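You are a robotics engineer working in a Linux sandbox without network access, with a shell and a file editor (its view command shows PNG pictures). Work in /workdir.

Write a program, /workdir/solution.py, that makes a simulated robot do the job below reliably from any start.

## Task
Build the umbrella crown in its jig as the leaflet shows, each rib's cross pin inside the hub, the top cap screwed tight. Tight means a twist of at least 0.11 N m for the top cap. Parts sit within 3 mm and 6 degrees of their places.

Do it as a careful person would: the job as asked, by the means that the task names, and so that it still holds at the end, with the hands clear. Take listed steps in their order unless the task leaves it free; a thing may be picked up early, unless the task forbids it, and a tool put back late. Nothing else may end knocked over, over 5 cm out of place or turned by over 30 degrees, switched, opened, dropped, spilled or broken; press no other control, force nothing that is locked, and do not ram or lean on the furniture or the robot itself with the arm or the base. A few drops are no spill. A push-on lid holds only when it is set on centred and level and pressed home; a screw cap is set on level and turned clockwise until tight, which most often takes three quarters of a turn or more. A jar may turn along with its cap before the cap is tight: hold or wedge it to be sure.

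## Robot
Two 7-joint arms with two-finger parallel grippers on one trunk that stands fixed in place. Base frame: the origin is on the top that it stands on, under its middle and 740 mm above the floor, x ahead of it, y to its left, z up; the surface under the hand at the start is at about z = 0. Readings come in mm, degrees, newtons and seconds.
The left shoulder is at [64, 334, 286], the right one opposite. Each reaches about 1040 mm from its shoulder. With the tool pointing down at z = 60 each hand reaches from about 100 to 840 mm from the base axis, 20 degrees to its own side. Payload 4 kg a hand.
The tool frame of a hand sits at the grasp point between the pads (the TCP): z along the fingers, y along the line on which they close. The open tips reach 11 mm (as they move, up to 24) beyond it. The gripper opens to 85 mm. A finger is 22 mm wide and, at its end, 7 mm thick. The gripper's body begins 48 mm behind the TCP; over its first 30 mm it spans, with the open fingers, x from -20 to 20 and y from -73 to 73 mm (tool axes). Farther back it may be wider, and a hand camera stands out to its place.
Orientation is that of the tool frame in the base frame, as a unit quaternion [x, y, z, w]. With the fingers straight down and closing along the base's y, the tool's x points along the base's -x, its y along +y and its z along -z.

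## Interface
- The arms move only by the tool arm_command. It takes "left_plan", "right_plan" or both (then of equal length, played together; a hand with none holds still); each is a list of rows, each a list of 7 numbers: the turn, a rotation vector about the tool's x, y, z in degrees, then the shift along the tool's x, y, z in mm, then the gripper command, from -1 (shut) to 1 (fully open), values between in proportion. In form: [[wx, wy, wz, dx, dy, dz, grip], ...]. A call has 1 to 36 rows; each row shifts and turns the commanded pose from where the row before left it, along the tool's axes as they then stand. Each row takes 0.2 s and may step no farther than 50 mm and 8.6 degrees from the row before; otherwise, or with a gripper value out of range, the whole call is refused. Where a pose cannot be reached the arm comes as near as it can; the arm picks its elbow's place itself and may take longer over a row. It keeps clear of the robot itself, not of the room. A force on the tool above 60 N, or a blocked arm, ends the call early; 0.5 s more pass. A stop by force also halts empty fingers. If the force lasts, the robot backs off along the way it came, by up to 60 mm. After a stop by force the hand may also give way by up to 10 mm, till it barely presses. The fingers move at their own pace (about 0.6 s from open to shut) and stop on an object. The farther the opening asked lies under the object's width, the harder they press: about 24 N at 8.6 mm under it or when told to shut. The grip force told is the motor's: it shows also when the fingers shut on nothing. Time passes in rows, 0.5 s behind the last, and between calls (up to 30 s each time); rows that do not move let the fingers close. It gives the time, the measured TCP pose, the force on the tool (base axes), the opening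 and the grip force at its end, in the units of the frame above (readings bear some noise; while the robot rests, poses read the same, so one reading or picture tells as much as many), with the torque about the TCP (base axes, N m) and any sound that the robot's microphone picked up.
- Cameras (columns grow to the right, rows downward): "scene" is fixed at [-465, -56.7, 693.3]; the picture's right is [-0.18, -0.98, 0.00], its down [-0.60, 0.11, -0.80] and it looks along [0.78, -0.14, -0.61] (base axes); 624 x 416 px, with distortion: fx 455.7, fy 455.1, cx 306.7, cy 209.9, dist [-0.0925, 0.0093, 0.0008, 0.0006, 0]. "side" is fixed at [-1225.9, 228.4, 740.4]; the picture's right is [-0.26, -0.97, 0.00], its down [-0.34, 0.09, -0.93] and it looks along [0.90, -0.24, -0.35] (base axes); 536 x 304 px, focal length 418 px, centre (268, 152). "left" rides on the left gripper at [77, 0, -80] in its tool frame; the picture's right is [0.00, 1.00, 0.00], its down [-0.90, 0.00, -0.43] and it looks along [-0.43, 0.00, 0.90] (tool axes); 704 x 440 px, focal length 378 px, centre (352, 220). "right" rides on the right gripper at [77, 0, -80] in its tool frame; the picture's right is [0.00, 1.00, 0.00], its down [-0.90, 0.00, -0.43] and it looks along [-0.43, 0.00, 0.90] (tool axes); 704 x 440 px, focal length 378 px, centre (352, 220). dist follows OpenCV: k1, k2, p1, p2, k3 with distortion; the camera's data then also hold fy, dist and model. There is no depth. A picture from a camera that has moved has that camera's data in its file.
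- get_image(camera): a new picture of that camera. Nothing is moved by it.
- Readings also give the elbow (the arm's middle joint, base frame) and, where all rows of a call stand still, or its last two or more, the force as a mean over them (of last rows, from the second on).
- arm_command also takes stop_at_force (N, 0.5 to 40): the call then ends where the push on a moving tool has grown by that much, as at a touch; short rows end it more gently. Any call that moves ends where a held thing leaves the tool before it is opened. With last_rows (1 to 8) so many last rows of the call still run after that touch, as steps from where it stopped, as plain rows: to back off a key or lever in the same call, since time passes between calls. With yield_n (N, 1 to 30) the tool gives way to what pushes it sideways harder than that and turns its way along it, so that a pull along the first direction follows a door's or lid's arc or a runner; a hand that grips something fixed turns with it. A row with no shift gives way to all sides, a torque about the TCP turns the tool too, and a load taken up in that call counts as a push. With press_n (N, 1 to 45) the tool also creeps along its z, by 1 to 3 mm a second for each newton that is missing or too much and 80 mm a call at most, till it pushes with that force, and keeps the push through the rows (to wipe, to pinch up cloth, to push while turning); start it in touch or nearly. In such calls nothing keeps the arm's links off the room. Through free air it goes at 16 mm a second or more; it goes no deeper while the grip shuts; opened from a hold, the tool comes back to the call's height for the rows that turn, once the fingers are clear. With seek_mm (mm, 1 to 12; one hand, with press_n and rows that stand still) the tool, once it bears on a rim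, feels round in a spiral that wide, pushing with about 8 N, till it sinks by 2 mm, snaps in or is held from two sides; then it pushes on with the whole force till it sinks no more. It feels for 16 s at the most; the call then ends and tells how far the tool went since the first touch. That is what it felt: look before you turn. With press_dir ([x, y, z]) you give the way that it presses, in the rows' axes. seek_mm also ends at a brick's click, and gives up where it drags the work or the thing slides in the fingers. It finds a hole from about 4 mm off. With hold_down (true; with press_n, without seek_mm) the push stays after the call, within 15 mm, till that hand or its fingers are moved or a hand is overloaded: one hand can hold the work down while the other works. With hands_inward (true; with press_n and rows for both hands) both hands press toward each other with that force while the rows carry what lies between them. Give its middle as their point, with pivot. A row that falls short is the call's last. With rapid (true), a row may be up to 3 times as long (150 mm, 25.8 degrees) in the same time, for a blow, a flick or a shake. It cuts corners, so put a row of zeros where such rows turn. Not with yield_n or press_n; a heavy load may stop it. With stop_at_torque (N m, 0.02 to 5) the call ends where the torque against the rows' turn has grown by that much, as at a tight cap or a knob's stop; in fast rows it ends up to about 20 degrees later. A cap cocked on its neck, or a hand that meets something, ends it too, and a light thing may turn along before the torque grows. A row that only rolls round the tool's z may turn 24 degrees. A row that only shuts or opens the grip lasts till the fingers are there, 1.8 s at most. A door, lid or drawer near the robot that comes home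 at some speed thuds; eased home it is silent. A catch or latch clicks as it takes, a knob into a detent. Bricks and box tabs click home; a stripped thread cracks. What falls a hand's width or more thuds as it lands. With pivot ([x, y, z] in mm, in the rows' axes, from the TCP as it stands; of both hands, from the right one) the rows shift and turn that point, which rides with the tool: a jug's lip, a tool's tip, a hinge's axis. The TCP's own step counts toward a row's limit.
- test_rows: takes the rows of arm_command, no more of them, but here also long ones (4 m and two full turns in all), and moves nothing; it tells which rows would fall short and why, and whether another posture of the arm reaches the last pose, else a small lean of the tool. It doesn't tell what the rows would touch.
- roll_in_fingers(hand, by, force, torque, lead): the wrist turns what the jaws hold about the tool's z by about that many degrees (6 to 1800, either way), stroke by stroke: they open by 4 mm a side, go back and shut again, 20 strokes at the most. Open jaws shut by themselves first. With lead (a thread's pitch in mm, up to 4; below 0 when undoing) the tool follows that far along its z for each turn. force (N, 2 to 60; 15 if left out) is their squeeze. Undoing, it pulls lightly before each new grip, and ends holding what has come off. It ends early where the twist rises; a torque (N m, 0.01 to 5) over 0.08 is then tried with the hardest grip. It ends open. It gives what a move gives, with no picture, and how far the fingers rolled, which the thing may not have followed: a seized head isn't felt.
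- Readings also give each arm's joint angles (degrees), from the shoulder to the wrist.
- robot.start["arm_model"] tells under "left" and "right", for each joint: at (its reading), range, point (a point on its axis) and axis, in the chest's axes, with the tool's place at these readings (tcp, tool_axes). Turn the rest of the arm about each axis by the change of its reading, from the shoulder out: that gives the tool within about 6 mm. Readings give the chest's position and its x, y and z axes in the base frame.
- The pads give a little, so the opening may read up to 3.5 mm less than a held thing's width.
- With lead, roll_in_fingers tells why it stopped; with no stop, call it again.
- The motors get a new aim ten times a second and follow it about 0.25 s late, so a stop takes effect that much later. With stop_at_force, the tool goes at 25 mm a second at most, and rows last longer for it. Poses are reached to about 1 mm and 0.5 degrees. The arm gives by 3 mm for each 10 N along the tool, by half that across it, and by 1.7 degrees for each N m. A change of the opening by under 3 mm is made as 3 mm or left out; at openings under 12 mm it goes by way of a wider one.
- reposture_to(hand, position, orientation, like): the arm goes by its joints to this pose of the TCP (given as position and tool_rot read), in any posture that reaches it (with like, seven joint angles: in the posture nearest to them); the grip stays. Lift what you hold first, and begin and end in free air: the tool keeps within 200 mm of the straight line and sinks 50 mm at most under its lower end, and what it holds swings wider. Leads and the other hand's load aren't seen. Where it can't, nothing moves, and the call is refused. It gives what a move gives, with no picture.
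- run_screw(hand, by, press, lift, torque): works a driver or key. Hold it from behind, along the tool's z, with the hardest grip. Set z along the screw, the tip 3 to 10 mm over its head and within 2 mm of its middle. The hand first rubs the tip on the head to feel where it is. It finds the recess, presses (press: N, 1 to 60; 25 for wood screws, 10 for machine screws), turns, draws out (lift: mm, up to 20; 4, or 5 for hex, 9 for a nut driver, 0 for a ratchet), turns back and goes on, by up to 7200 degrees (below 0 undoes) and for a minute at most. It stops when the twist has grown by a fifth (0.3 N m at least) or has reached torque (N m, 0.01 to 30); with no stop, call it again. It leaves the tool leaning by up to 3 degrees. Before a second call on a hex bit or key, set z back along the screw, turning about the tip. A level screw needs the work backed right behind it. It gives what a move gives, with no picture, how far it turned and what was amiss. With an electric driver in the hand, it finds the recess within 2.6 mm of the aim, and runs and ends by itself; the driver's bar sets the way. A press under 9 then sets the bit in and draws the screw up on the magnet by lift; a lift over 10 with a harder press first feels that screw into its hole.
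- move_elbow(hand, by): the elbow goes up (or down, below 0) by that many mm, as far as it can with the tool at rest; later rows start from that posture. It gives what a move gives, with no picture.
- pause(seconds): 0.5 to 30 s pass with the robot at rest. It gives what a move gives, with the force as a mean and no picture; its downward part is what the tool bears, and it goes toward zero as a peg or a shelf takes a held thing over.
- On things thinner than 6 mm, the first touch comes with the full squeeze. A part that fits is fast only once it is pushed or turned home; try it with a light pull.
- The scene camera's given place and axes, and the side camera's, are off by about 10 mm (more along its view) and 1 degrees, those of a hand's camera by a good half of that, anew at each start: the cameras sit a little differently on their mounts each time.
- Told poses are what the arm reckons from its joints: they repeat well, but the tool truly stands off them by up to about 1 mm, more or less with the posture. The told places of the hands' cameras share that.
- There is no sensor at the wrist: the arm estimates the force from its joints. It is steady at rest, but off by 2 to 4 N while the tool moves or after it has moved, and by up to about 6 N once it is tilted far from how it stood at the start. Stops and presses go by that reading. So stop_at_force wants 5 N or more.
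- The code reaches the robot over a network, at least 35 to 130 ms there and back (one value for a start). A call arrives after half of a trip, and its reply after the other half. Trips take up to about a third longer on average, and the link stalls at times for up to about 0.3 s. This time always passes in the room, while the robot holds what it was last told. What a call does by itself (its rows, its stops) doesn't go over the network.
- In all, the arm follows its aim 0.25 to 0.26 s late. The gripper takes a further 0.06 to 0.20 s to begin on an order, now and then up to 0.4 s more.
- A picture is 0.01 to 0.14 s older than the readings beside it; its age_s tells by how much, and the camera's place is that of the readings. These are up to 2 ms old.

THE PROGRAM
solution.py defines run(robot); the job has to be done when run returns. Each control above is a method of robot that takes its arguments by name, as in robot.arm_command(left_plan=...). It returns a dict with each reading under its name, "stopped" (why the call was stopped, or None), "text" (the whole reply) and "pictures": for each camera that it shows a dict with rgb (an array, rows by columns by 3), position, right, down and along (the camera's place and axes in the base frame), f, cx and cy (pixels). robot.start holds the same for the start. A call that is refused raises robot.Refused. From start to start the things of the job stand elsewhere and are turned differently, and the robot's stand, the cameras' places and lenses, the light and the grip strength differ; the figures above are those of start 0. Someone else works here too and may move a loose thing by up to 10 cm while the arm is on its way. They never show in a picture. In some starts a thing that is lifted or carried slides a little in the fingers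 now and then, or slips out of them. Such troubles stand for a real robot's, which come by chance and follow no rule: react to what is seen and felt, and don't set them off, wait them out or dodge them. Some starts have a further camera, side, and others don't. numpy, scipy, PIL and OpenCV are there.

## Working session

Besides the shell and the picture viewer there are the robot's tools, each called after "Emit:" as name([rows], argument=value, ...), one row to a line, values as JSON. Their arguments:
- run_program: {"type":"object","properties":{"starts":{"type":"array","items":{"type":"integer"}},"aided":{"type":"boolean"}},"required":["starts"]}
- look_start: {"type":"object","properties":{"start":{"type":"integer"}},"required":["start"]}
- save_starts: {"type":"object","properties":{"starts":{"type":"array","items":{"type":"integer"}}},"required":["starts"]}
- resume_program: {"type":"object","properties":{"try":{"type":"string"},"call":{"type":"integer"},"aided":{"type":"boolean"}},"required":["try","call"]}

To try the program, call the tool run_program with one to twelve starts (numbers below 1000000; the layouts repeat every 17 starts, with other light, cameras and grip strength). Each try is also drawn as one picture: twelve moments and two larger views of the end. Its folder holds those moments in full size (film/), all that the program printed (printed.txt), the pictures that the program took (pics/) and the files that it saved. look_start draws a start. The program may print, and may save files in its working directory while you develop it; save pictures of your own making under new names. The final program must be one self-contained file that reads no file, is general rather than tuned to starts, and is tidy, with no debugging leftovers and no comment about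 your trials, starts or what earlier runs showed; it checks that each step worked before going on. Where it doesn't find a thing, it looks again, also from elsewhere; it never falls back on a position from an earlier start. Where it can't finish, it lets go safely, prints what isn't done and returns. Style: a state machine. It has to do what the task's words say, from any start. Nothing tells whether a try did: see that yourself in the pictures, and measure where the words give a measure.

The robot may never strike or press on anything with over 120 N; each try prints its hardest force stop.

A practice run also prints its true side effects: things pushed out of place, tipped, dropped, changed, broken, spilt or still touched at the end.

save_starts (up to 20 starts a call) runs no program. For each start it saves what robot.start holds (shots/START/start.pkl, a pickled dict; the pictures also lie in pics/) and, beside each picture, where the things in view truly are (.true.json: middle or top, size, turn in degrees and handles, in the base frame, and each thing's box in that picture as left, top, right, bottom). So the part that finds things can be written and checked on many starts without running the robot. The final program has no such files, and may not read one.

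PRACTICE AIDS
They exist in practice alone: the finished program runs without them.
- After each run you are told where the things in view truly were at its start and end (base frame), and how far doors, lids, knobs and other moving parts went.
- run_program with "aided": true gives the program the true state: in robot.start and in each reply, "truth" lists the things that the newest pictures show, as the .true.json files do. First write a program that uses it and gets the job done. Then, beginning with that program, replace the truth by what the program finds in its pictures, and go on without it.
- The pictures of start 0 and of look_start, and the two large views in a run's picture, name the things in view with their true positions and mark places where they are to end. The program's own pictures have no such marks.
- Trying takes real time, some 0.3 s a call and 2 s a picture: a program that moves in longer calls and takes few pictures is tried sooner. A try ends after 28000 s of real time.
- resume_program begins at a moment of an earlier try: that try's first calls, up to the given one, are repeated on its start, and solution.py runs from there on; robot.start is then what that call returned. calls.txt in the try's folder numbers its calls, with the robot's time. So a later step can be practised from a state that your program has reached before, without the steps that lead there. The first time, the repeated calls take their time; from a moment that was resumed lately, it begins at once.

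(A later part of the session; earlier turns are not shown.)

```bash
cd /workdir && cat src/a_head.py src/b_view.py src/c_shapes.py
```

```text
"""Builds the umbrella crown in its jig with either hand, guided by the hand cameras.

Order of the leaflet: shaft, runner, spring, hub, six ribs, lock plate, washer, top cap.
Lengths are in mm, angles in degrees, poses in the base frame unless said otherwise.
"""
from collections import namedtuple
from copy import copy
from functools import cached_property, lru_cache
from itertools import product

import cv2
import numpy as np
from scipy.ndimage import gaussian_filter1d, maximum_filter
from scipy.spatial import ConvexHull
from scipy.spatial.transform import Rotation

# ---------------------------------------------------------------- geometry

UP = np.array([0.0, 0.0, 1.0])
FLAT = np.array([1.0, 1.0, 0.0])


def vec(*values):
    return np.array(values, float)


def norm(v):
    return np.linalg.norm(v, axis=-1)


def unit(v):
    return v / (norm(v)[..., None] + 1e-12)


def turn(vector):
    """Matrix of a rotation vector."""
    return cv2.Rodrigues(np.radians(np.asarray(vector, float)))[0]


def turn_z(angle):
    return turn([0, 0, angle])


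def turn_of(matrix):
    """Rotation vector of a matrix."""
    return np.degrees(Rotation.from_matrix(matrix).as_rotvec())


def bearing(v):
    return float(np.degrees(np.arctan2(v[1], v[0])))


def angle_between(a, b):
    return float(np.degrees(np.arccos(np.clip(unit(a) @ unit(b), -1, 1))))


def wrap(angle, period=360):
    return (angle + period / 2) % period - period / 2


def heading(angle):
    return vec(np.cos(np.radians(angle)), np.sin(np.radians(angle)), 0)


class Pose:
    """A rigid placement: position p and axes R."""

    def __init__(self, p=(0, 0, 0), R=None):
        self.p = np.array(p, float)
        self.R = np.eye(3) if R is None else np.array(R, float)

    def __matmul__(self, other):
        return Pose(self.apply(other.p), self.R @ other.R)

    def apply(self, points):
        return np.asarray(points, float) @ self.R.T + self.p

    def local(self, points):
        return (np.asarray(points, float) - self.p) @ self.R

    def inverse(self):
        return Pose(-self.R.T @ self.p, self.R.T)

    def shifted(self, shift):
        return Pose(self.p + shift, self.R)

    def at_height(self, z):
        return Pose([self.p[0], self.p[1], z], self.R)

    @property
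    def yaw(self):
        return bearing(self.R[:, 0])

    @property
    def tilt(self):
        """How far the z axis is from plumb, whether it points up or down."""
        return 90 - abs(90 - angle_between(self.R[:, 2], UP))

    def spun(self, point, vector):
        """Turned about a point by a rotation vector."""
        return Pose(point, turn(vector)) @ self.shifted(-np.asarray(point))


def upright(p, yaw=0.0):
    return Pose(p, turn_z(yaw))


def tool_down(yaw, lean=0.0):
    """Axes of a tool that points down, its camera looking toward yaw, leaning that way."""
    return turn_z(yaw) @ turn([0, -lean, 0]) @ np.diag([-1.0, 1.0, -1.0])


# ---------------------------------------------------------------- pictures and edge fitting

CAMERA = Pose([77, 0, -79.6], [[0, -0.9026, -0.4305], [1, 0, 0], [0, -0.4305, 0.9026]])


def tip_reach(gap):
    """How far the finger tips stand beyond the TCP at an opening."""
    return float(np.interp(gap, [0, 9, 26, 40, 55, 70, 85], [24.3, 24.4, 24.0, 22.7, 20.2, 16.4, 11]))


def behind_box(points, eye, low, high):
    """Which points an axis-aligned box hides from the eye."""
    way = eye - points
    way = np.where(np.abs(way) < 1e-9, 1e-9, way)
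    a, b = (np.asarray(low) - points) / way, (np.asarray(high) - points) / way
    enter, leave = np.minimum(a, b).max(-1), np.maximum(a, b).min(-1)
    return (leave > np.maximum(enter, 0)) & (enter < 1)


def behind_drum(points, eye, radius, bottom, top):
    """Which points a cylinder on the z axis hides from the eye."""
    way = eye - points
    rise = np.where(np.abs(way[:, 2]) < 1e-9, 1e-9, way[:, 2])
    a, b = (bottom - points[:, 2]) / rise, (top - points[:, 2]) / rise
    first, last = np.maximum(np.minimum(a, b), 0), np.minimum(np.maximum(a, b), 1)
    nearest = -(points[:, :2] * way[:, :2]).sum(1) / (norm(way[:, :2]) ** 2 + 1e-9)
    t = np.clip(nearest, first, np.maximum(first, last))
    return (last > first) & (norm(points[:, :2] + t[:, None] * way[:, :2]) < radius)


class View:
    """One picture of a hand camera, with the places of the camera and of the fingers."""

    def __init__(self, picture, hand, tcp, gap, mount):
        self.hand, self.gap = hand, gap
        self.rgb = picture["rgb"].astype(np.float32)
        self.focal, self.centre = picture["f"], vec(picture["cx"], picture["cy"])
        u, _, vt = np.linalg.svd(np.stack([picture[k] for k in ("right", "down", "along")], 1))
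        self.tool = Pose(tcp, u @ vt @ CAMERA.R.T)
        self.set_mount(mount)

    def set_mount(self, mount):
        """Corrects the told camera pose by how the camera truly sits on its mount."""
        self.camera = self.tool @ CAMERA @ Pose(mount[:3], turn(mount[3:]))

    def project(self, points):
        q = self.camera.local(points)
        return self.centre + self.focal * q[..., :2] / np.maximum(q[..., 2:], 1.0)

    def on_level(self, pixels, z):
        """The points at height z that these pixels show."""
        d = (np.asarray(pixels, float) - self.centre) / self.focal
        rays = np.concatenate([d, np.ones_like(d[..., :1])], -1) @ self.camera.R.T
        return self.camera.p + rays * (z - self.camera.p[2]) / np.minimum(rays[..., 2:], -1e-3)

    def sees(self, points, border=5):
        """Which points lie in the picture and not behind a finger."""
        size = vec(*self.rgb.shape[1::-1])
        pixels = self.project(points)
        seen = ((pixels > border) & (pixels < size - 1 - border)).all(-1)
        seen &= self.camera.local(points)[..., 2] > 30
        local, eye = self.tool.local(points), self.tool.local(self.camera.p)
        tip, inner = tip_reach(self.gap), self.gap / 2
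        for side in (vec(1, 1, 1), vec(1, -1, 1)):
            for low, high in (([-12, inner + 0.3, tip - 40], [12, inner + 9, tip + 1]),
                              ([-9, inner + 8, tip - 40], [9, inner + 16, tip - 3]),
                              ([-21, inner - 2, -70], [21, inner + 50, tip - 36])):
                seen &= ~behind_box(local * side, eye * side, low, high)
        return seen

    def sample(self, pixels, image=None):
        image = self.rgb if image is None else image
        flat = np.asarray(pixels, np.float32).reshape(-1, 2)
        grid = np.pad(flat, ((0, -len(flat) % 1024), (0, 0))).reshape(-1, 1024, 2)
        out = cv2.remap(image, grid, None, cv2.INTER_LINEAR, borderMode=cv2.BORDER_REPLICATE)
        return out.reshape(grid.shape[0] * 1024, -1)[:len(flat)].reshape(*np.shape(pixels)[:-1], -1)

    def normals(self, points, tangents):
        """Pixels of edge points, and the edges' normals there (to the inside of an outline)."""
        pixels = self.project(points)
        along = unit(self.project(points + 0.1 * tangents) - pixels)
        return pixels, np.stack([along[:, 1], -along[:, 0]], 1)

    @cached_property
    def slopes(self):
        """Colour change per pixel along columns and along rows."""
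        soft = cv2.GaussianBlur(self.rgb, (0, 0), 1.0)
        return [cv2.Sobel(soft, cv2.CV_32F, i, 1 - i, scale=1 / 8) for i in (1, 0)]

    @cached_property
    def clear(self):
        """1 at the pixels that no finger covers."""
        height, width = self.rgb.shape[:2]
        pixels = np.stack(np.meshgrid(np.arange(2, width, 4), np.arange(2, height, 4)), -1)
        rays = np.dstack([(pixels - self.centre) / self.focal, np.ones(pixels.shape[:2])])
        seen = self.sees(self.camera.apply(300 * rays), 0).astype(np.float32)
        return cv2.resize(cv2.erode(seen, np.ones((3, 3))), (width, height))

    @cached_property
    def tints(self):
        """Each pixel's log brightness, redness and blueness against the bench round it."""
        red, green, blue = cv2.split(np.log(cv2.GaussianBlur(self.rgb, (0, 0), 0.7) + 4))
        tints = np.dstack([green, red - green, blue - green])
        wood = (green > 3.6) & (np.abs(red - green - 0.28) < 0.2) & (np.abs(blue - green + 0.3) < 0.2)
        usual = np.median(tints[wood], 0) if wood.sum() > 2000 else vec(4.5, 0.26, -0.29)
        sums = cv2.resize(np.dstack([tints - usual, green * 0 + 1]) * wood[..., None], None,
                          fx=1 / 8, fy=1 / 8, interpolation=cv2.INTER_AREA)
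        sums = cv2.resize(cv2.GaussianBlur(sums, (0, 0), 5), green.shape[::-1])
        return (tints - usual - sums[..., :3] / (sums[..., 3:] + 0.05)).astype(np.float32)

    def painted(self, mask):
        """The same view, showing a mask in place of the picture."""
        view = copy(self)
        view.rgb = cv2.merge([np.float32(60 * cv2.GaussianBlur(mask, (0, 0), 1.2))] * 3)
        view.__dict__.pop("slopes", None)
        return view

    def covered(self, bodies):
        """1 at the pixels that convex bodies cover, each given by points that span it."""
        mask = np.zeros(self.rgb.shape[:2], np.uint8)
        for points in bodies:
            points = points[self.camera.local(points)[:, 2] > 20]
            if len(points):
                cv2.fillConvexPoly(mask, cv2.convexHull(np.int32(8 * self.project(points))), 1, shift=3)
        return mask

    def find_edges(self, points, tangents, inks, reach):
        """The strongest edge across each model edge point, within reach pixels."""
        pixels, across = self.normals(points, tangents)
        along = np.stack([-across[:, 1], across[:, 0]], 1)
        steps = np.arange(-reach - 3, reach + 3.01, 0.5)
        grid = (pixels[:, None, None] + steps[:, None, None] * across[:, None, None]
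                + np.arange(-2.0, 3.0)[:, None] * along[:, None, None])
        slope = 2 * gaussian_filter1d(self.sample(grid).mean(2), 1.5, axis=1, order=1)
        power = contrast(slope, inks[:, None])
        peak = np.zeros(power.shape, bool)
        peak[:, 6:-6] = (power[:, 6:-6] >= power[:, 5:-7]) & (power[:, 6:-6] >= power[:, 7:-5])
        merit = np.where(peak, np.maximum(power, 0) * np.exp(-0.5 * (steps / reach) ** 2), -1)
        k, i = merit[:, 6:-6].argmax(1) + 6, np.arange(len(points))
        a, b, c = power[i, k - 1], power[i, k], power[i, k + 1]
        offset = steps[k] + np.clip(0.25 * (a - c) / np.minimum(a - 2 * b + c, -1e-6), -0.5, 0.5)
        weight = np.where(peak[i, k], np.clip((b - 2) / 5, 0, 1), 0)
        return pixels + offset[:, None] * across, across, weight


def contrast(slope, inks):
    """Edge strength: along the expected colour step where one is given, else of any kind."""
    return np.where(inks.any(-1), (slope * inks).sum(-1), norm(slope))


Fit = namedtuple("Fit", "pose support count")


def visible_edges(view, shape, pose, screen=None):
    """The edge points of a shape that a view can show: places, tangents and colour steps."""
    points, tangents, inks = shape.outline(pose.local(view.camera.p))
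    world = pose.apply(points)
    seen = view.sees(world)
    if screen is not None:
        seen &= ~screen(world, view.camera.p)
    return points[seen], tangents[seen], inks[seen]


def scan(view, shape, pose, shifts, screen=None):
    """How well the shape's edges match the picture at each shift of its pose (0 to 1)."""
    points, tangents, inks = visible_edges(view, shape, pose, screen)
    if len(points) < 8:
        return np.zeros(len(shifts))
    keep = np.linspace(0, len(points) - 1, min(len(points), 120)).astype(int)
    points, inks = pose.apply(points[keep]), inks[keep]
    across = view.normals(points, tangents[keep] @ pose.R.T)[1]
    pixels = view.project(points + shifts[:, None])
    du, dv = (view.sample(pixels, slope) for slope in view.slopes)
    nu, nv = across[:, :1], across[:, 1:]
    normal, lateral = contrast(du * nu + dv * nv, inks), norm(dv * nu - du * nv)
    return (np.maximum(normal - lateral, 0) / (np.abs(normal) + lateral + 5)).mean(1)


def match_edges(view, shape, pose, reach, screen=None):
    """A view, the shape's edge points in it, and for each the edge found, its normal and weight."""
    points, tangents, inks = visible_edges(view, shape, pose, screen)
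    if not len(points):
        return view, points, np.zeros((0, 2)), np.zeros((0, 2)), np.zeros(0)
    return (view, points, *view.find_edges(pose.apply(points), tangents @ pose.R.T, inks, reach))


def solve(residuals, start, spread, weight, scale):
    """Robust least squares; spread tells how far each unknown may be from zero."""
    x, free = start.copy(), np.flatnonzero(spread)
    for _ in range(3):
        r = residuals(x)
        slope = np.stack([(residuals(x + 0.01 * np.eye(len(x))[i]) - r) / 0.01 for i in free], 1)
        w = weight / (1 + (r / scale) ** 2) / (2 * scale) ** 2
        prior = 1 / spread[free] ** 2
        x[free] -= np.linalg.solve(slope.T @ (slope * w[:, None]) + np.diag(prior),
                                   slope.T @ (w * r) + prior * x[free])
    return x


def fit(views, shape, start, spread, axes=None, screen=None, reaches=(4, 2.5, 1.5, 1.5)):
    """Refines a pose on the edges; spread is its freedom (3 shifts, 3 turns) along the axes."""
    axes = np.eye(3) if axes is None else axes

    def placed(x):
        return Pose(start.p + axes @ x[:3], turn(axes @ x[3:]) @ start.R)

    def residuals(x):
        pose = placed(x)
        return np.concatenate([((view.project(pose.apply(points)) - found) * across).sum(1)
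                               for view, points, found, across, _ in matches])

    x = np.zeros(6)
    for reach in reaches:
        matches = [match_edges(view, shape, placed(x), reach, screen) for view in views]
        if sum(len(m[1]) for m in matches) < 8:
            return Fit(start, 0.0, 0)
        weight = np.concatenate([m[4] for m in matches])
        x = solve(residuals, x, np.array(spread, float), weight, max(0.35, reach / 4))
    return Fit(placed(x), float((weight * (np.abs(residuals(x)) < 0.8)).mean()), len(weight))


def grid(*spans, axes=None):
    """Shifts on a lattice; each span is (half width, step) along one axis."""
    lines = [np.arange(-round(h / s), round(h / s) + 1) * s if h else [0.0] for h, s in spans]
    shifts = np.stack(np.meshgrid(*lines, indexing="ij"), -1).reshape(-1, 3)
    return shifts if axes is None else shifts @ axes.T


def best_matches(views, shape, poses, shifts, screen=None):
    """Each of the poses at the best of the shifts, the best of them first."""
    scores = np.zeros((len(poses), len(shifts)))
    for view in views:
        across = np.linalg.svd((poses[0].p - view.camera.p)[None])[2][1:]
        pixel = norm(poses[0].p - view.camera.p) / view.focal
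        _, distinct, index = np.unique(np.round(shifts @ across.T / pixel) @ [1, 1e4],
                                       return_index=True, return_inverse=True)
        scores += np.array([scan(view, shape, pose, shifts[distinct], screen) for pose in poses])[:, index]
    return [poses[i].shifted(shifts[scores[i].argmax()]) for i in np.argsort(-scores.max(1))]


def best_match(view, shape, poses, shifts, screen=None):
    return best_matches([view], shape, poses, shifts, screen)[0]


# ---------------------------------------------------------------- shapes of the things
# A shape gives its edges as seen from an eye in its own frame: points, tangents that run
# counter-clockwise round it, and the colour step expected on the way in (zeros for any).

ANY = np.zeros(3)
LIGHTER, DARKER, BLUER = unit(vec(1, 1, 1)), unit(vec(-1, -1, -1)), unit(vec(-3, 0, 2))


def ring(radius, z, ink=ANY, pitch=1.2):
    angles = np.linspace(0, 2 * np.pi, int(max(16, 2 * np.pi * radius / pitch)), endpoint=False)
    c, s, o = np.cos(angles), np.sin(angles), np.zeros(len(angles))
    return np.stack([radius * c, radius * s, o + z], 1), np.stack([-s, c, o], 1), o[:, None] + ink


def line(a, b, ink=ANY, pitch=1.2):
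    a, b = np.asarray(a, float), np.asarray(b, float)
    n = int(max(1, norm(b - a) / pitch))
    t = (np.arange(n)[:, None] + 0.5) / n
    return a + t * (b - a), 0 * t + unit(b - a), 0 * t + ink


def join(edges):
    return tuple(np.concatenate(part) for part in zip(*edges))


def polygon(corners, z, ink=ANY, pitch=1.2, trim=0.6):
    points = np.array([[x, y, z] for x, y in corners], float)
    return join([line(a + trim * unit(b - a), b - trim * unit(b - a), ink, pitch)
                 for a, b in zip(points, np.roll(points, -1, 0))])


def moved(edges, pose):
    return pose.apply(edges[0]), edges[1] @ pose.R.T, edges[2]


def only(edges, keep):
    return tuple(part[keep] for part in edges)


def underneath(edges):
    """The same marks for a face that looks down."""
    return edges[0], -edges[1], edges[2]


def flanks(corners, bottom, top, eye, ink=ANY, pitch=1.2):
    """The two upright edges that bound a convex prism for the eye."""
    rays = np.asarray(corners, float) - eye[:2]
    middle = rays.mean(0)
    angles = np.arctan2(middle[0] * rays[:, 1] - middle[1] * rays[:, 0], rays @ middle)
    right, left = corners[angles.argmin()], corners[angles.argmax()]
    return join([line([*right, bottom], [*right, top], ink, pitch),
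                 line([*left, top], [*left, bottom], ink, pitch)])


def rectangle(x0, x1, half_width):
    return np.array([[x0, -half_width], [x1, -half_width], [x1, half_width], [x0, half_width]], float)


def bar(x0, x1, half_width, bottom, top, **options):
    return Block((rectangle(x0, x1, half_width), bottom), (rectangle(x0, x1, half_width), top), **options)


def bore(radius, bottom, top):
    """The two mouths of a hole along z."""
    return [ring(radius, top, DARKER, 0.5), underneath(ring(radius, bottom, DARKER, 0.5))]


class Drum:
    """An upright cylinder."""

    def __init__(self, radius, bottom, top, ink=ANY):
        self.radius, self.bottom, self.top, self.ink = radius, bottom, top, ink
        self.rims = join([ring(radius, top, ink), ring(radius, bottom, ink)])
        self.points, self.corners = self.rims[0], ring(radius, 0, pitch=0.3)[0][:, :2]

    def hides(self, points, eye, grown):
        return behind_drum(points, eye, self.radius + grown, self.bottom - grown, self.top + grown)

    def distance(self, points):
        aside = norm(points[:, :2]) - self.radius
        above = np.maximum(points[:, 2] - self.top, self.bottom - points[:, 2])
        return np.where((aside > 0) & (above > 0), np.hypot(aside, above), np.maximum(aside, above))

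    def edges(self, eye):
        if norm(eye[:2]) < 2 * self.radius or self.top - self.bottom < 3:
            return self.rims
        return join([self.rims, flanks(self.corners, self.bottom, self.top, eye, self.ink)])


class Dome(Drum):
    """Half an ellipsoid on a level."""

    def __init__(self, radius, bottom, top):
        super().__init__(radius, bottom, top)
        self.points = np.vstack([ring(radius, bottom)[0], [top * UP]])

    def edges(self, eye):
        scale, centre = vec(self.radius, self.radius, self.top - self.bottom), self.bottom * UP
        sight = (eye - centre) / scale
        axes = np.linalg.svd(sight[None])[2][::-1].T
        points, tangents, inks = moved(ring(1, 0, pitch=1.2 / self.radius), Pose(sight / (sight @ sight), axes))
        return join([ring(self.radius, self.bottom),
                     only((centre + points * scale, unit(tangents * scale), inks), points[:, 2] > 0.5)])

    def hides(self, points, eye, grown):
        return behind_drum(points, eye, 0.7 * self.radius, self.bottom, (self.bottom + self.top) / 2)


class Block:
    """A convex solid through outlines (corners, z), from the bottom up."""

    def __init__(self, *layers, yaw=0.0, ink=ANY, pitch=1.2):
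        pose = upright([0, 0, 0], yaw)
        levels = [np.c_[corners, np.full(len(corners), z)] for corners, z in layers]
        self.planes = np.unique(ConvexHull(pose.apply(np.vstack(levels))).equations.round(5), axis=0)
        self.points = pose.apply(join([polygon(corners, z, ANY, pitch) for corners, z in layers]
                                      + [line(a, b, ANY, pitch) for low, high in zip(levels, levels[1:])
                                         for a, b in zip(low, high) if norm(b - a) > 2])[0])
        self.faces = np.argsort(-self.points @ self.planes[:, :3].T - self.planes[:, 3])[:, :2].T
        self.ink = ink

    def hides(self, points, eye, grown):
        normals, offsets = self.planes[:, :3], self.planes[:, 3] - grown
        rate = (eye - points) @ normals.T
        t = -(points @ normals.T + offsets) / np.where(np.abs(rate) < 1e-9, 1e-9, rate)
        enter, leave = np.where(rate < 0, t, 0).max(1), np.where(rate >= 0, t, 1).min(1)
        return leave > np.maximum(enter, 0)

    def distance(self, points):
        return (points @ self.planes[:, :3].T + self.planes[:, 3]).max(1)

    def edges(self, eye):
        first, second = (self.planes[:, :3] @ eye + self.planes[:, 3] > 0)[self.faces]
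        tangents = unit(np.cross(*self.planes[self.faces, :3])) * np.where(first, 1, -1)[:, None]
        return only((self.points, tangents, np.outer(first != second, self.ink)), first | second)


class Placed:
    """A shape at a pose, as a solid of a larger shape."""

    def __init__(self, shape, pose):
        self.shape, self.pose, self.points = shape, pose, pose.apply(shape.points)

    def hides(self, points, eye, grown):
        return self.shape.hides(self.pose.local(points), self.pose.local(eye), grown)

    def distance(self, points):
        return self.shape.distance(self.pose.local(points))

    def edges(self, eye):
        return moved(self.shape.outline(self.pose.local(eye)), self.pose)


class Shape:
    """Solids and further marks on them."""

    def __init__(self, *solids, marks=()):
        self.solids, self.marks = solids, list(marks)

    def hides(self, points, eye, grown=0.0):
        return np.any([solid.hides(points, eye, grown) for solid in self.solids], 0)

    def distance(self, points):
        return np.min([solid.distance(points) for solid in self.solids], 0)

    def outline(self, eye):
        edges = join([solid.edges(eye) for solid in self.solids] + self.marks)
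        return only(edges, ~self.hides(edges[0], eye, -0.02))

    def bodies(self, pose):
        return [pose.apply(solid.points) for solid in self.solids]

    @cached_property
    def points(self):
        """Points that span the shape."""
        return np.vstack([solid.points for solid in self.solids])


def hub_block(inner, half_slot, outer=17.65):
    """Outline of one of the blocks between the hub's slots."""
    corner = outer * heading(30 - np.degrees(np.arcsin(half_slot / outer)))[:2]
    y = (inner / 2 - half_slot) / np.cos(np.pi / 6)
    return np.array([[inner, -y], corner * [1, -1], [outer, 0], corner, [inner, y]])


HEXAGON = np.array([5.2 * heading(60 * k)[:2] for k in range(6)])
SLOT = rectangle(-42.9, 37.6, 0.72)
STAND = Shape(bar(-24, 24, 24, 0, 6, ink=BLUER, pitch=2), Drum(11, 6, 26))
SHAFT = Shape(Block((HEXAGON, 0), (HEXAGON, 85), pitch=1.0), Drum(2.9, 85, 118))
TIP = Shape(Drum(3.05, -9, -1.1), marks=[ring(2, 0, pitch=0.5)])
RUNNER = Shape(Drum(12.6, 24, 32), Drum(8.55, 0, 24), Drum(9.5, 0, 1),
               marks=[ring(5.45, 32, pitch=0.5), ring(5.45, 0, pitch=0.5)])
SPRING = Shape(Drum(7, 0.3, 19.7), marks=bore(5.1, 0.3, 19.7))
HUB = Shape(Drum(9, 0, 13), Drum(17.9, 13, 15), Drum(6.4, 15, 19.7),
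            *[Block((hub_block(11.2, 2.1), 15), (hub_block(11.2, 2.1), 19.4),
                    (hub_block(12.2, 3.1), 21), yaw=30 + 60 * k) for k in range(6)],
            marks=[ring(5.55, 21), ring(3.17, 21, DARKER, 0.5), underneath(polygon(1.06 * HEXAGON, 0, DARKER))])
PLATE = Shape(Drum(17, 0, 3.05), Drum(8.6, 3.05, 9), marks=bore(3.15, 0, 9))
WASHER = Shape(Drum(10.8, 0, 5.9), marks=bore(3.05, 0, 5.9))
CAP = Shape(Drum(13.55, 0, 13.9), Dome(12.9, 14.8, 18), marks=[underneath(ring(3.3, 0, DARKER, 0.5))])
RIB = Shape(bar(-54.5, 42.2, 1.9, 0.1, 5.9, ink=LIGHTER, pitch=2.5), bar(42.2, 55.8, 2.9, 0.7, 5.3, ink=DARKER),
            Placed(Shape(Drum(1.3, -3.4, 3.4)), Pose([-55.5, 0, 3], turn([90, 0, 0]))),
            marks=[polygon(SLOT, 5.9, DARKER, 2.5, 0.3), underneath(polygon(SLOT, 0.1, DARKER, 2.5, 0.3))])
RIB_BULK = Shape(bar(-57, 57, 3, 0, 6, pitch=3))
DISC = Drum(112, 0, 10.4)
LEAFLET = Shape(Block((rectangle(0, 200, 215), 0), (rectangle(130, 145, 215), 270), pitch=50))

MAST = Shape(Drum(52, 0, 120), Block((rectangle(-40, 40, 30), 100), (rectangle(-440, -360, 30), 700), pitch=50))


class Jig(Shape):
    """The blue disc with its socket and six forked posts; x points to a post."""

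    RADIUS, FLOOR, SOCKET = 112.0, 12.0, 34.0
    POST = rectangle(88.4, 100, 8)

    def __init__(self):
        super().__init__(Drum(15, 0, self.SOCKET),
                         *[Block((self.POST, 0), (self.POST, 113), yaw=60 * k) for k in range(6)])

    def outline(self, eye):
        sectors = [upright([0, 0, 0], 60 * k) for k in range(6)]
        edges = join([ring(self.RADIUS, self.FLOOR, BLUER, 6), ring(15, self.SOCKET, LIGHTER, 2.5)]
                     + [moved(flanks(self.POST, 16, 90, s.local(eye), ANY, 5), s) for s in sectors])
        return only(edges, ~self.hides(edges[0], eye, -0.05))


JIG = Jig()


def match_jig(view, near):
    """Fits the jig to one view, starting from a rough place."""
    pose = near
    for spread, yaws in (((24, 2), np.arange(0, 60, 3)), ((3, 0.7), np.arange(-3, 3.1, 1))):
        poses = [upright(pose.p + z * UP, pose.yaw + yaw) for yaw in yaws for z in (-5, 0, 5)]
        pose = best_match(view, JIG, poses, grid(spread, spread, (0, 1)))
    return fit([view], JIG, pose, [10, 10, 10, 2, 2, 5], reaches=(8, 5, 3, 2))


def calibrate(views, near):
    """Finds how the camera sits on its mount, and the jig's pose, from views of the jig."""
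    poses = [match_jig(view, near).pose for view in views]
    start = upright(np.mean([pose.p for pose in poses], 0) * [1, 1, 0], poses[0].yaw)
    poses = [pose @ upright([0, 0, 0], 60 * round((start.yaw - pose.yaw) / 60)) for pose in poses]

    def placed(x):
        for view in views:
            view.set_mount(x[:6])
        return upright(start.p + [x[6], x[7], 0], start.yaw + x[8])

    def residuals(x):
        pose = placed(x)
        return np.concatenate([((view.project(pose.apply(points)) - found) * across).sum(1)
                               for view, points, found, across, _ in matches])

    x, spread = np.zeros(9), vec(8, 8, 8, 1, 1, 1, 20, 20, 5)
    for reach, scale in ((2, 6), (3, 1), (2, 0.4), (1.5, 0.35)):
        matches = [match_edges(view, JIG, pose, reach) for view, pose in zip(views, poses)]
        weight = np.concatenate([m[4] for m in matches])
        x = solve(residuals, x, spread, weight, scale)
        poses = [placed(x)] * len(views)
    return x[:6], Fit(poses[0], float((weight * (np.abs(residuals(x)) < 0.8)).mean()), len(weight))
```

```bash
cd /workdir && cat src/d_find.py src/e_arm.py
```

```text
# ---------------------------------------------------------------- finding things on the bench


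def tinted(tints, colour):
    """How well tints lie in a colour's ranges of brightness, redness and blueness (0 to 1)."""
    low, high = np.array(colour, np.float32).T
    outside = np.maximum(low - tints, tints - high) / np.float32([0.3, 0.08, 0.1])
    return np.clip(0.5 - outside.max(-1), 0, 1)


WOOD = (-0.8, 0.6), (-0.1, 0.15), (-0.2, 0.12)
BLUE = (-1.0, 0.3), (-1.2, -0.34), (0.3, 1.2)
BLACK = (-4, -0.42), (-0.5, -0.06), (0.06, 0.6)
STEEL = (-0.6, 1.5), (-0.36, -0.1), (0.11, 0.45)
CREAM = (-0.3, 1.2), (-0.35, -0.09), (-0.2, 0.11)
BRASS = (-0.7, 1.5), (-0.3, 0.4), (-2.5, -0.28)
RED = (-1.2, 0.4), (0.27, 1.5), (-0.1, 0.6)


class Chart:
    """A square lattice on a level."""

    def __init__(self, middle, half, cell, z):
        line = np.arange(-half, half + 0.1, cell)
        self.cell = cell
        self.points = np.stack(np.meshgrid(middle[0] + line, middle[1] + line, [z], indexing="ij"),
                               -1)[:, :, 0].astype(np.float32)

    def read(self, view):
        """The tints that a view shows on the lattice, and where it shows them."""
        pixels = view.project(self.points).astype(np.float32)
        ahead = view.camera.local(self.points)[..., 2] > 0.4 * norm(self.points - view.camera.p)
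        tints, clear = (cv2.remap(image, pixels, None, cv2.INTER_LINEAR)
                        for image in (view.tints, view.clear))
        return tints, clear * ahead.astype(np.float32)

    def mean(self, image, region, reach, yaw=0.0):
        """The image's mean over a region, a test of x and y, set on each cell and turned by yaw."""
        line = np.arange(-(reach // self.cell), reach // self.cell + 1) * self.cell
        x, y, _ = np.moveaxis(np.dstack(np.meshgrid(line, line, [0], indexing="ij")) @ turn_z(yaw), -1, 0)
        weights = region(x, y).astype(np.float32)
        return cv2.filter2D(image, -1, weights / weights.sum(), borderType=cv2.BORDER_CONSTANT)

    def overview(self, views, colour):
        """The share of the views that show each cell in a colour, and the best that any shows."""
        shown = [(tinted(tints, colour) * seen, seen) for tints, seen in map(self.read, views)]
        hits, seen = np.moveaxis(np.array(shown), 1, 0)
        return hits.sum(0) / (seen.sum(0) + 0.1), hits.max(0), seen.max(0)


def find_jig(views):
    """The rough place of the blue disc, or None."""
    chart = Chart([300, 0], 800, 5, Jig.FLOOR)
    blue = chart.overview(views, BLUE)[0]
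    score = (chart.mean(blue, lambda x, y: np.hypot(x, y) < Jig.RADIUS, 115)
             - chart.mean(blue, lambda x, y: np.abs(np.hypot(x, y) - 128) < 12, 140))
    return upright(chart.points.reshape(-1, 3)[score.argmax()] * [1, 1, 0]) if score.max() > 0.3 else None


def find_leaflet(views, jig):
    """The pose of the middle of the leaflet's lower edge, x pointing behind it, or None."""
    chart = Chart(jig.p, 600, 5, 0)
    _, wood, seen = chart.overview(views, WOOD)
    bench = np.maximum(wood, np.float32(norm(chart.points - jig.p) < Jig.RADIUS + 10))
    bench = cv2.morphologyEx(bench, cv2.MORPH_OPEN, np.ones((3, 3)))
    offsets, best = chart.points - jig.p, (0.0, None)
    for yaw in range(0, 360, 3):
        sheet = chart.mean(seen * (1 - bench), lambda x, y: (abs(x - 20) < 20) & (abs(y) < 210), 220, yaw)
        front = chart.mean(bench, lambda x, y: (abs(x + 12) < 12) & (abs(y) < 210), 220, yaw)
        sides = chart.mean(bench, lambda x, y: (abs(x - 20) < 20) & (abs(abs(y) - 235) < 25), 270, yaw)
        score = sheet * front * sides * (offsets @ heading(yaw) > 100) * (norm(offsets) < 400)
        if score.max() > best[0]:
            best = score.max(), upright(chart.points.reshape(-1, 3)[score.argmax()], yaw)
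    return best[1] if best[0] > 0.2 else None


class Walls:
    """The sides of the bare bench top, but for those that are open toward a free point of the room."""

    def __init__(self, views, jig, shoulders, free):
        chart = Chart(jig.p, 900, 10, 0)
        share, best, _ = chart.overview(views, WOOD)
        wood = cv2.morphologyEx(np.uint8(best > 0.8), cv2.MORPH_OPEN, np.ones((5, 5)))
        _, labels, sizes, _ = cv2.connectedComponentsWithStats(wood)
        large = 1 + np.flatnonzero(sizes[1:, cv2.CC_STAT_AREA] > 0.15 * wood.sum())
        inside = [chart.points[np.isin(labels, large)]] + [p + ring(100, 0, pitch=40)[0] for p in shoulders]
        sides = ConvexHull(np.vstack(inside)[:, :2]).equations
        self.sides = sides[sides[:, :2] @ free[:2] + sides[:, 2] < 0]
        self.bare = chart.points[cv2.erode(np.uint8(share > 0.6), np.ones((7, 7))) > 0]

    def distance(self, points):
        return -(points[:, :2] @ self.sides[:, :2].T + self.sides[:, 2]).max(1)


class Kind:
    """What a sort of part looks like: its shape, colour and size, and how it repeats when turned."""

    def __init__(self, name, shape, colour, radius, height, period=None, length=0.0, level=0.0):
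        self.name, self.shape, self.colour = name, shape, colour
        self.radius, self.height, self.length = radius, height, length
        self.period, self.level = period, level
        self.bulk = RIB_BULK if length else shape

    def blobs(self, view, chart, tints, seen):
        """Strength and rough pose of each patch of this colour and size on a view's chart."""
        match = tinted(tints, self.colour) * seen
        ground = np.maximum(tinted(tints, WOOD), tinted(tints, BLUE) * (self.colour != BLUE))
        clutter = np.maximum(match, 0.7 * (1 - ground) * seen)
        rim = self.radius + (5 if self.length else 8 + self.height / 3)
        core, reach = max(2, 0.85 * self.radius), self.length + rim + 4
        yaws = np.arange(0, 180, 5.0) if self.length else [0.0]

        def away(x, y):
            return np.hypot(np.maximum(abs(x) - self.length, 0), y)

        scores = np.array([chart.mean(match, lambda x, y: away(x, y) <= core, reach, yaw)
                           - chart.mean(clutter, lambda x, y: abs(away(x, y) - rim) < 3, reach, yaw)
                           for yaw in yaws])
        score = scores.max(0)
        peaks = np.argwhere((score > 0.2) & (score == maximum_filter(score, 11)))
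        z = self.level + (self.height if self.height < 7 else self.height / 2)
        return [(score[i, k], upright(view.on_level(view.project(chart.points[i, k]), z),
                                      yaws[scores[:, i, k].argmax()]).at_height(self.level))
                for i, k in peaks]

    def settle(self, view, rough, screen=None):
        """Fits the shape near a rough pose."""
        step = max(0.5, norm(rough.p - view.camera.p) / 300)
        if self.length:
            yaws, spans = [-2, 0, 2, 178, 180, 182], ((20, step), (3, step))
        else:
            yaws, spans = np.arange(0, self.period or 1, 5), ((6, step), (6, step))
        pose = best_match(view, self.shape, [rough @ upright([0, 0, 0], yaw) for yaw in yaws],
                          grid(*spans, (0, 1), axes=rough.R), screen)
        return fit([view], self.shape, pose, [3, 3, 0, 0, 0, 4 if self.period else 0],
                   screen=screen, reaches=(3, 2, 1.5))

    def recognise(self, view, rough, screen=None):
        """Like settle, but without support where a part of the same colour fits better."""
        found = self.settle(view, rough, screen)
        rivals = [k for k in KINDS.values() if k.colour == self.colour == BLACK and k is not self]
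        if any(k.settle(view, rough, screen).support > found.support for k in rivals):
            return found._replace(support=0.0)
        return found


KINDS = {kind.name: kind for kind in (
    Kind("stand", STAND, BLUE, 26, 6, period=90),
    Kind("runner", RUNNER, BLACK, 12.75, 32),
    Kind("spring", SPRING, STEEL, 7.4, 20),
    Kind("hub", HUB, CREAM, 17.9, 21, period=60),
    Kind("rib", RIB, STEEL, 1.8, 4.5, period=360, length=50, level=12),
    Kind("plate", PLATE, BRASS, 17, 9),
    Kind("washer", WASHER, RED, 11, 6),
    Kind("cap", CAP, BLACK, 14, 18))}

Sighting = namedtuple("Sighting", "pose score")


class Bench:
    """What is known of the bench: the things that stay, and where the loose ones were seen."""

    def __init__(self, jig, leaflet, walls, shoulders):
        self.jig, self.walls = jig, walls
        self.fixtures = [(jig, JIG), (leaflet, LEAFLET), (Pose(), MAST)]
        self.fixtures += [(Pose(p * [1, 1, 0]), Drum(50, 0, 340)) for p in shoulders]
        self.seen = {name: [] for name in KINDS}
        self.built = []
        self.shaft_waits = True

    def screen(self, points, eye, grown=0.5):
        """Which points the fixtures hide from the eye."""
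        return np.any([solid.hides(pose.local(points), pose.local(eye), grown)
                       for pose, solid in self.fixtures], 0)

    def sight(self, views, names, middle=None, half=560):
        """Where the views show each of the named kinds, the likeliest place first."""
        middle = self.jig.p if middle is None else middle
        found = {name: [] for name in names}
        for view in views:
            centre = middle if half < 300 else view.on_level(view.centre + [0, 40], 0)
            chart = Chart(centre, min(half, 0.9 * view.camera.p[2]), 2.0, 10)
            tints, seen = chart.read(view)
            for name in names:
                kind = KINDS[name]
                blobs = [(strength, pose) for strength, pose in kind.blobs(view, chart, tints, seen)
                         if norm(pose.p - middle) < half
                         and not self.screen(pose.p[None] + 0.5 * kind.height * UP, view.camera.p, 4)[0]]
                for strength, pose in sorted(blobs, key=lambda b: -b[0])[:8 if kind.length else 3]:
                    match = kind.recognise(view, pose, self.screen)
                    if match.support > 0.45 and match.count > 25:
                        nearness = 300 / max(200, norm(match.pose.p - view.camera.p))
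                        found[name].append(Sighting(match.pose, nearness * strength * match.support ** 3))
        return {name: merged(sightings) for name, sightings in found.items()}

    def update(self, views, names, middle=None, half=560):
        """Takes in new views; what they should have shown again and do not becomes doubtful."""
        def in_view(point):
            return ((middle is None or norm(point - middle) < half)
                    and any(view.sees(point[None], 40)[0] and not self.screen(point[None], view.camera.p, 8)[0]
                            for view in views))

        fresh = self.sight(views, names, middle, half)
        for name, sightings in fresh.items():
            old = [s._replace(score=s.score * (0.2 if in_view(s.pose.p) else 1)) for s in self.seen[name]
                   if all(norm(s.pose.p - new.pose.p) > 16 for new in sightings)]
            self.seen[name] = merged(sightings + old)
        return fresh

    def forget(self, name, place):
        self.seen[name] = [s for s in self.seen[name] if norm(s.pose.p - place) > 16]

    def obstacles(self, but=None):
        """The solids that a hand has to keep off, but for the part at the place but."""
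        solids = self.fixtures + self.built + [(self.jig, DISC), (Pose(), self.walls)]
        for name, sightings in self.seen.items():
            for pose, _ in sightings[:6 if name == "rib" else 1]:
                if but is None or norm((pose.p - but)[:2]) > 16:
                    solids.append((pose, KINDS[name].bulk))
                    if name == "stand" and self.shaft_waits:
                        solids.append((pose, Drum(6, 0, 125)))
        return solids

    def clearance(self, tools, balls, but=None):
        """The least distance from the obstacles of balls that ride on a tool at these poses."""
        centres = np.concatenate([tool.apply(balls[:, :3]) for tool in tools])
        radii = np.tile(balls[:, 3], len(tools))
        floor = (centres[:, 2] - radii)[radii > 10].min()
        return min(floor, *[(solid.distance(pose.local(centres)) - radii).min()
                            for pose, solid in self.obstacles(but)])


def merged(sightings):
    """Joins the sightings of one place; the best of them gives the pose."""
    groups = []
    for sighting in sorted(sightings, key=lambda s: -s.score):
        near = [i for i, group in enumerate(groups) if norm(group.pose.p - sighting.pose.p) < 16]
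        if near:
            groups[near[0]] = groups[near[0]]._replace(score=groups[near[0]].score + 0.3 * sighting.score)
        else:
            groups.append(sighting)
    return sorted(groups, key=lambda s: -s.score)


def find_tip(view, jig):
    """Fits the top of the shaft that stands in the jig."""
    near = best_match(view, TIP, [jig.shifted(TIP_HEIGHT * UP)], grid((2.4, 0.3), (2.4, 0.3), (0, 1)))
    return fit([view], TIP, near, [1, 1, 0, 0, 0, 0], reaches=(2, 1.5, 1.5))


# ---------------------------------------------------------------- one arm


class Trouble(Exception):
    """A step did not go as it should."""


def floats(values):
    return [float(v) for v in values]


class Arm:
    """Commands, readings and kinematics of one arm."""

    WRIST = 309.0

    def __init__(self, robot, hand):
        self.robot, self.hand, self.reply = robot, hand, robot.start
        model = robot.start["arm_model"][hand]
        chest = Pose(robot.start["chest position"], np.array(robot.start["chest axes"]).T)
        self.zero, self.limits = np.array(model["at"]), np.array(model["range"])
        self.pivots = chest.apply(model["point"])
        self.axes = unit(np.array(model["axis"]) @ chest.R.T)
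        self.flange = chest @ Pose(model["tcp"], np.array(model["tool_axes"]).T)
        self.shoulder = vec(*self.pivots[0, :2], self.pivots[1, 2])
        self.aim, self.grip = self.pose, 1.0
        self.home = self.pose.p
        self.mount, self.jig, self.walls, self.parked = np.zeros(6), None, None, False

    def read(self, name):
        return np.array(self.reply[f"{self.hand}_{name}"], float)

    @property
    def pose(self):
        return Pose(self.read("position"), Rotation.from_quat(self.read("tool_rot")).as_matrix())

    @property
    def joints(self):
        return self.read("joint angles")

    @property
    def gap(self):
        return float(self.read("finger_gap"))

    def forward(self, joints):
        """The tool's pose and the joints' places and axes at these joint angles."""
        link, places, axes = Pose(), [], []
        for pivot, axis, angle in zip(self.pivots, self.axes, joints - self.zero):
            places.append(link.apply(pivot))
            axes.append(link.R @ axis)
            R = turn(axis * angle)
            link = link @ Pose(pivot - R @ pivot, R)
        return link @ self.flange, np.array(places), np.array(axes)

    def base_angle(self, point):
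        return np.sign(self.axes[0, 2]) * bearing(point - self.shoulder)

    def spans(self, pose, margin=10):
        """Whether the wrist's distance from the shoulder allows this pose."""
        return 243 + margin < norm(pose.p - self.WRIST * pose.R[:, 2] - self.shoulder) < 733 - margin

    def raised(self, pose, z):
        """The pose at another height, drawn in or out as far as the wrist's reach demands."""
        pose = pose.at_height(z)
        wrist = pose.p - self.WRIST * pose.R[:, 2] - self.shoulder
        near, far = np.sqrt(np.maximum(vec(256, 720) ** 2 - wrist[2] ** 2, 0))
        out = wrist * FLAT
        return pose.shifted(unit(out) * np.clip(norm(out), near, far) - out)

    def inverse(self, pose, swing=0.0, seed=None):
        """Joint angles for a pose with the third joint at swing, or None."""
        if seed is None:
            q = vec(self.base_angle(pose.p - self.WRIST * pose.R[:, 2]) + swing / 2,
                    30, swing, 100, 0, 50, 0)
            tool, _, axes = self.forward(q)
            q[6] = turn_of(pose.R @ tool.R.T) @ axes[6]
        else:
            q = seed.copy()
        for _ in range(25):
            tool, places, axes = self.forward(q)
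            error = np.r_[pose.p - tool.p, 300 * np.radians(turn_of(pose.R @ tool.R.T))]
            if np.abs(error).max() < 0.2:
                return wrap(q)
            slope = np.vstack([np.cross(axes, tool.p - places).T, 300 * axes.T])
            slope[:, 2] = 0
            step = np.degrees(slope.T @ np.linalg.solve(slope @ slope.T + 25 * np.eye(6), error))
            q += step * min(1, 25 / np.abs(step).max())
        return None

    def within_limits(self, q):
        """Whether joint angles keep off the joints' ends, and the elbow off the walls."""
        margin = vec(5, 3, 5, 1, 5, 2, 12)
        if q is None or (q < self.limits[:, 0] + margin).any() or (q > self.limits[:, 1] - margin).any():
            return False
        if self.walls is None:
            return True
        shoulder, elbow = self.walls.distance(np.array([self.shoulder, self.forward(q)[1][3]]))
        return elbow > min(110, shoulder - 15)

    def posture(self, poses):
        """Joint angles for the first pose from which all the poses are in reach, or None."""
        if not all(self.spans(pose) for pose in poses):
            return None
        for swing in (0, 15, -15, 30, -30, 42, -42):
            joints = [self.inverse(poses[0], swing)]
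            for pose in poses[1:]:
                if self.within_limits(joints[-1]):
                    joints.append(self.inverse(pose, seed=joints[-1]))
            if self.within_limits(joints[-1]):
                return joints[0]
        return None

    def note(self, reply, aim):
        """Keeps a reply and the commanded pose; returns why the call stopped early, or None."""
        self.reply, why = reply, reply["stopped"]
        if why and "row's line" in why:
            way = unit(aim.p - self.aim.p)
            aim = aim.shifted(way * ((self.pose.p - aim.p) @ way))
        elif why:
            aim = self.pose
        self.aim = aim
        return why

    def rows(self, poses, step):
        """Rows that lead in straight lines through the poses."""
        rows, last = [], self.aim
        for pose in poses:
            spin, shift = turn_of(last.R.T @ pose.R), pose.p - last.p
            n = int(max(1, np.ceil(norm(shift) / step), np.ceil(norm(spin) / 8)))
            rows += [floats([*spin / n, *(last.R @ turn(spin * i / n)).T @ shift / n, self.grip])
                     for i in range(n)]
            last = pose
        return rows

    def move(self, *poses, step=35, rest=0, **options):
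        """Goes straight through the poses; returns why it stopped early, or None."""
        rows = self.rows(poses, step) + [[0, 0, 0, 0, 0, 0, self.grip]] * rest
        for i in range(0, len(rows), 36):
            reply = self.robot.arm_command(**{f"{self.hand}_plan": rows[i:i + 36]}, **options)
            if reply["stopped"]:
                break
        return self.note(reply, poses[-1] if poses else self.aim)

    def press(self, force, *poses, **options):
        """Presses straight down while it goes through the poses."""
        why = self.move(*poses, rest=2, press_n=force, press_dir=floats(-UP @ self.aim.R), **options)
        self.aim = self.pose if why else self.pose.shifted(-0.35 * force * UP)
        return why

    def screw(self, angle, torque):
        """Turns what the fingers hold clockwise, stroke by stroke; returns the robot's account."""
        reply = self.robot.roll_in_fingers(hand=self.hand, by=angle, force=15, torque=torque, lead=1.0)
        self.note(reply, self.aim)
        self.aim, self.grip = self.pose, self.gap / 42.5 - 1
        return reply["text"]

    def ask_gap(self, gap):
        """Sets the opening that the next rows ask for."""
        self.grip = float(np.clip(gap / 42.5 - 1, -1, 1))

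    def set_gap(self, gap):
        self.ask_gap(gap)
        return self.move(rest=2)

    def swing_to(self, pose, joints):
        """Goes by the joints to a pose; returns why it did not arrive, or None."""
        try:
            reply = self.robot.reposture_to(
                hand=self.hand, position=floats(pose.p), like=floats(joints),
                orientation=floats(Rotation.from_matrix(pose.R).as_quat()))
        except self.robot.Refused as refusal:
            return str(refusal)
        self.parked = False
        return self.note(reply, pose)

    def look(self):
        picture = self.robot.get_image(camera=self.hand)["pictures"][self.hand]
        return View(picture, self.hand, self.pose.p, self.gap, self.mount)
```

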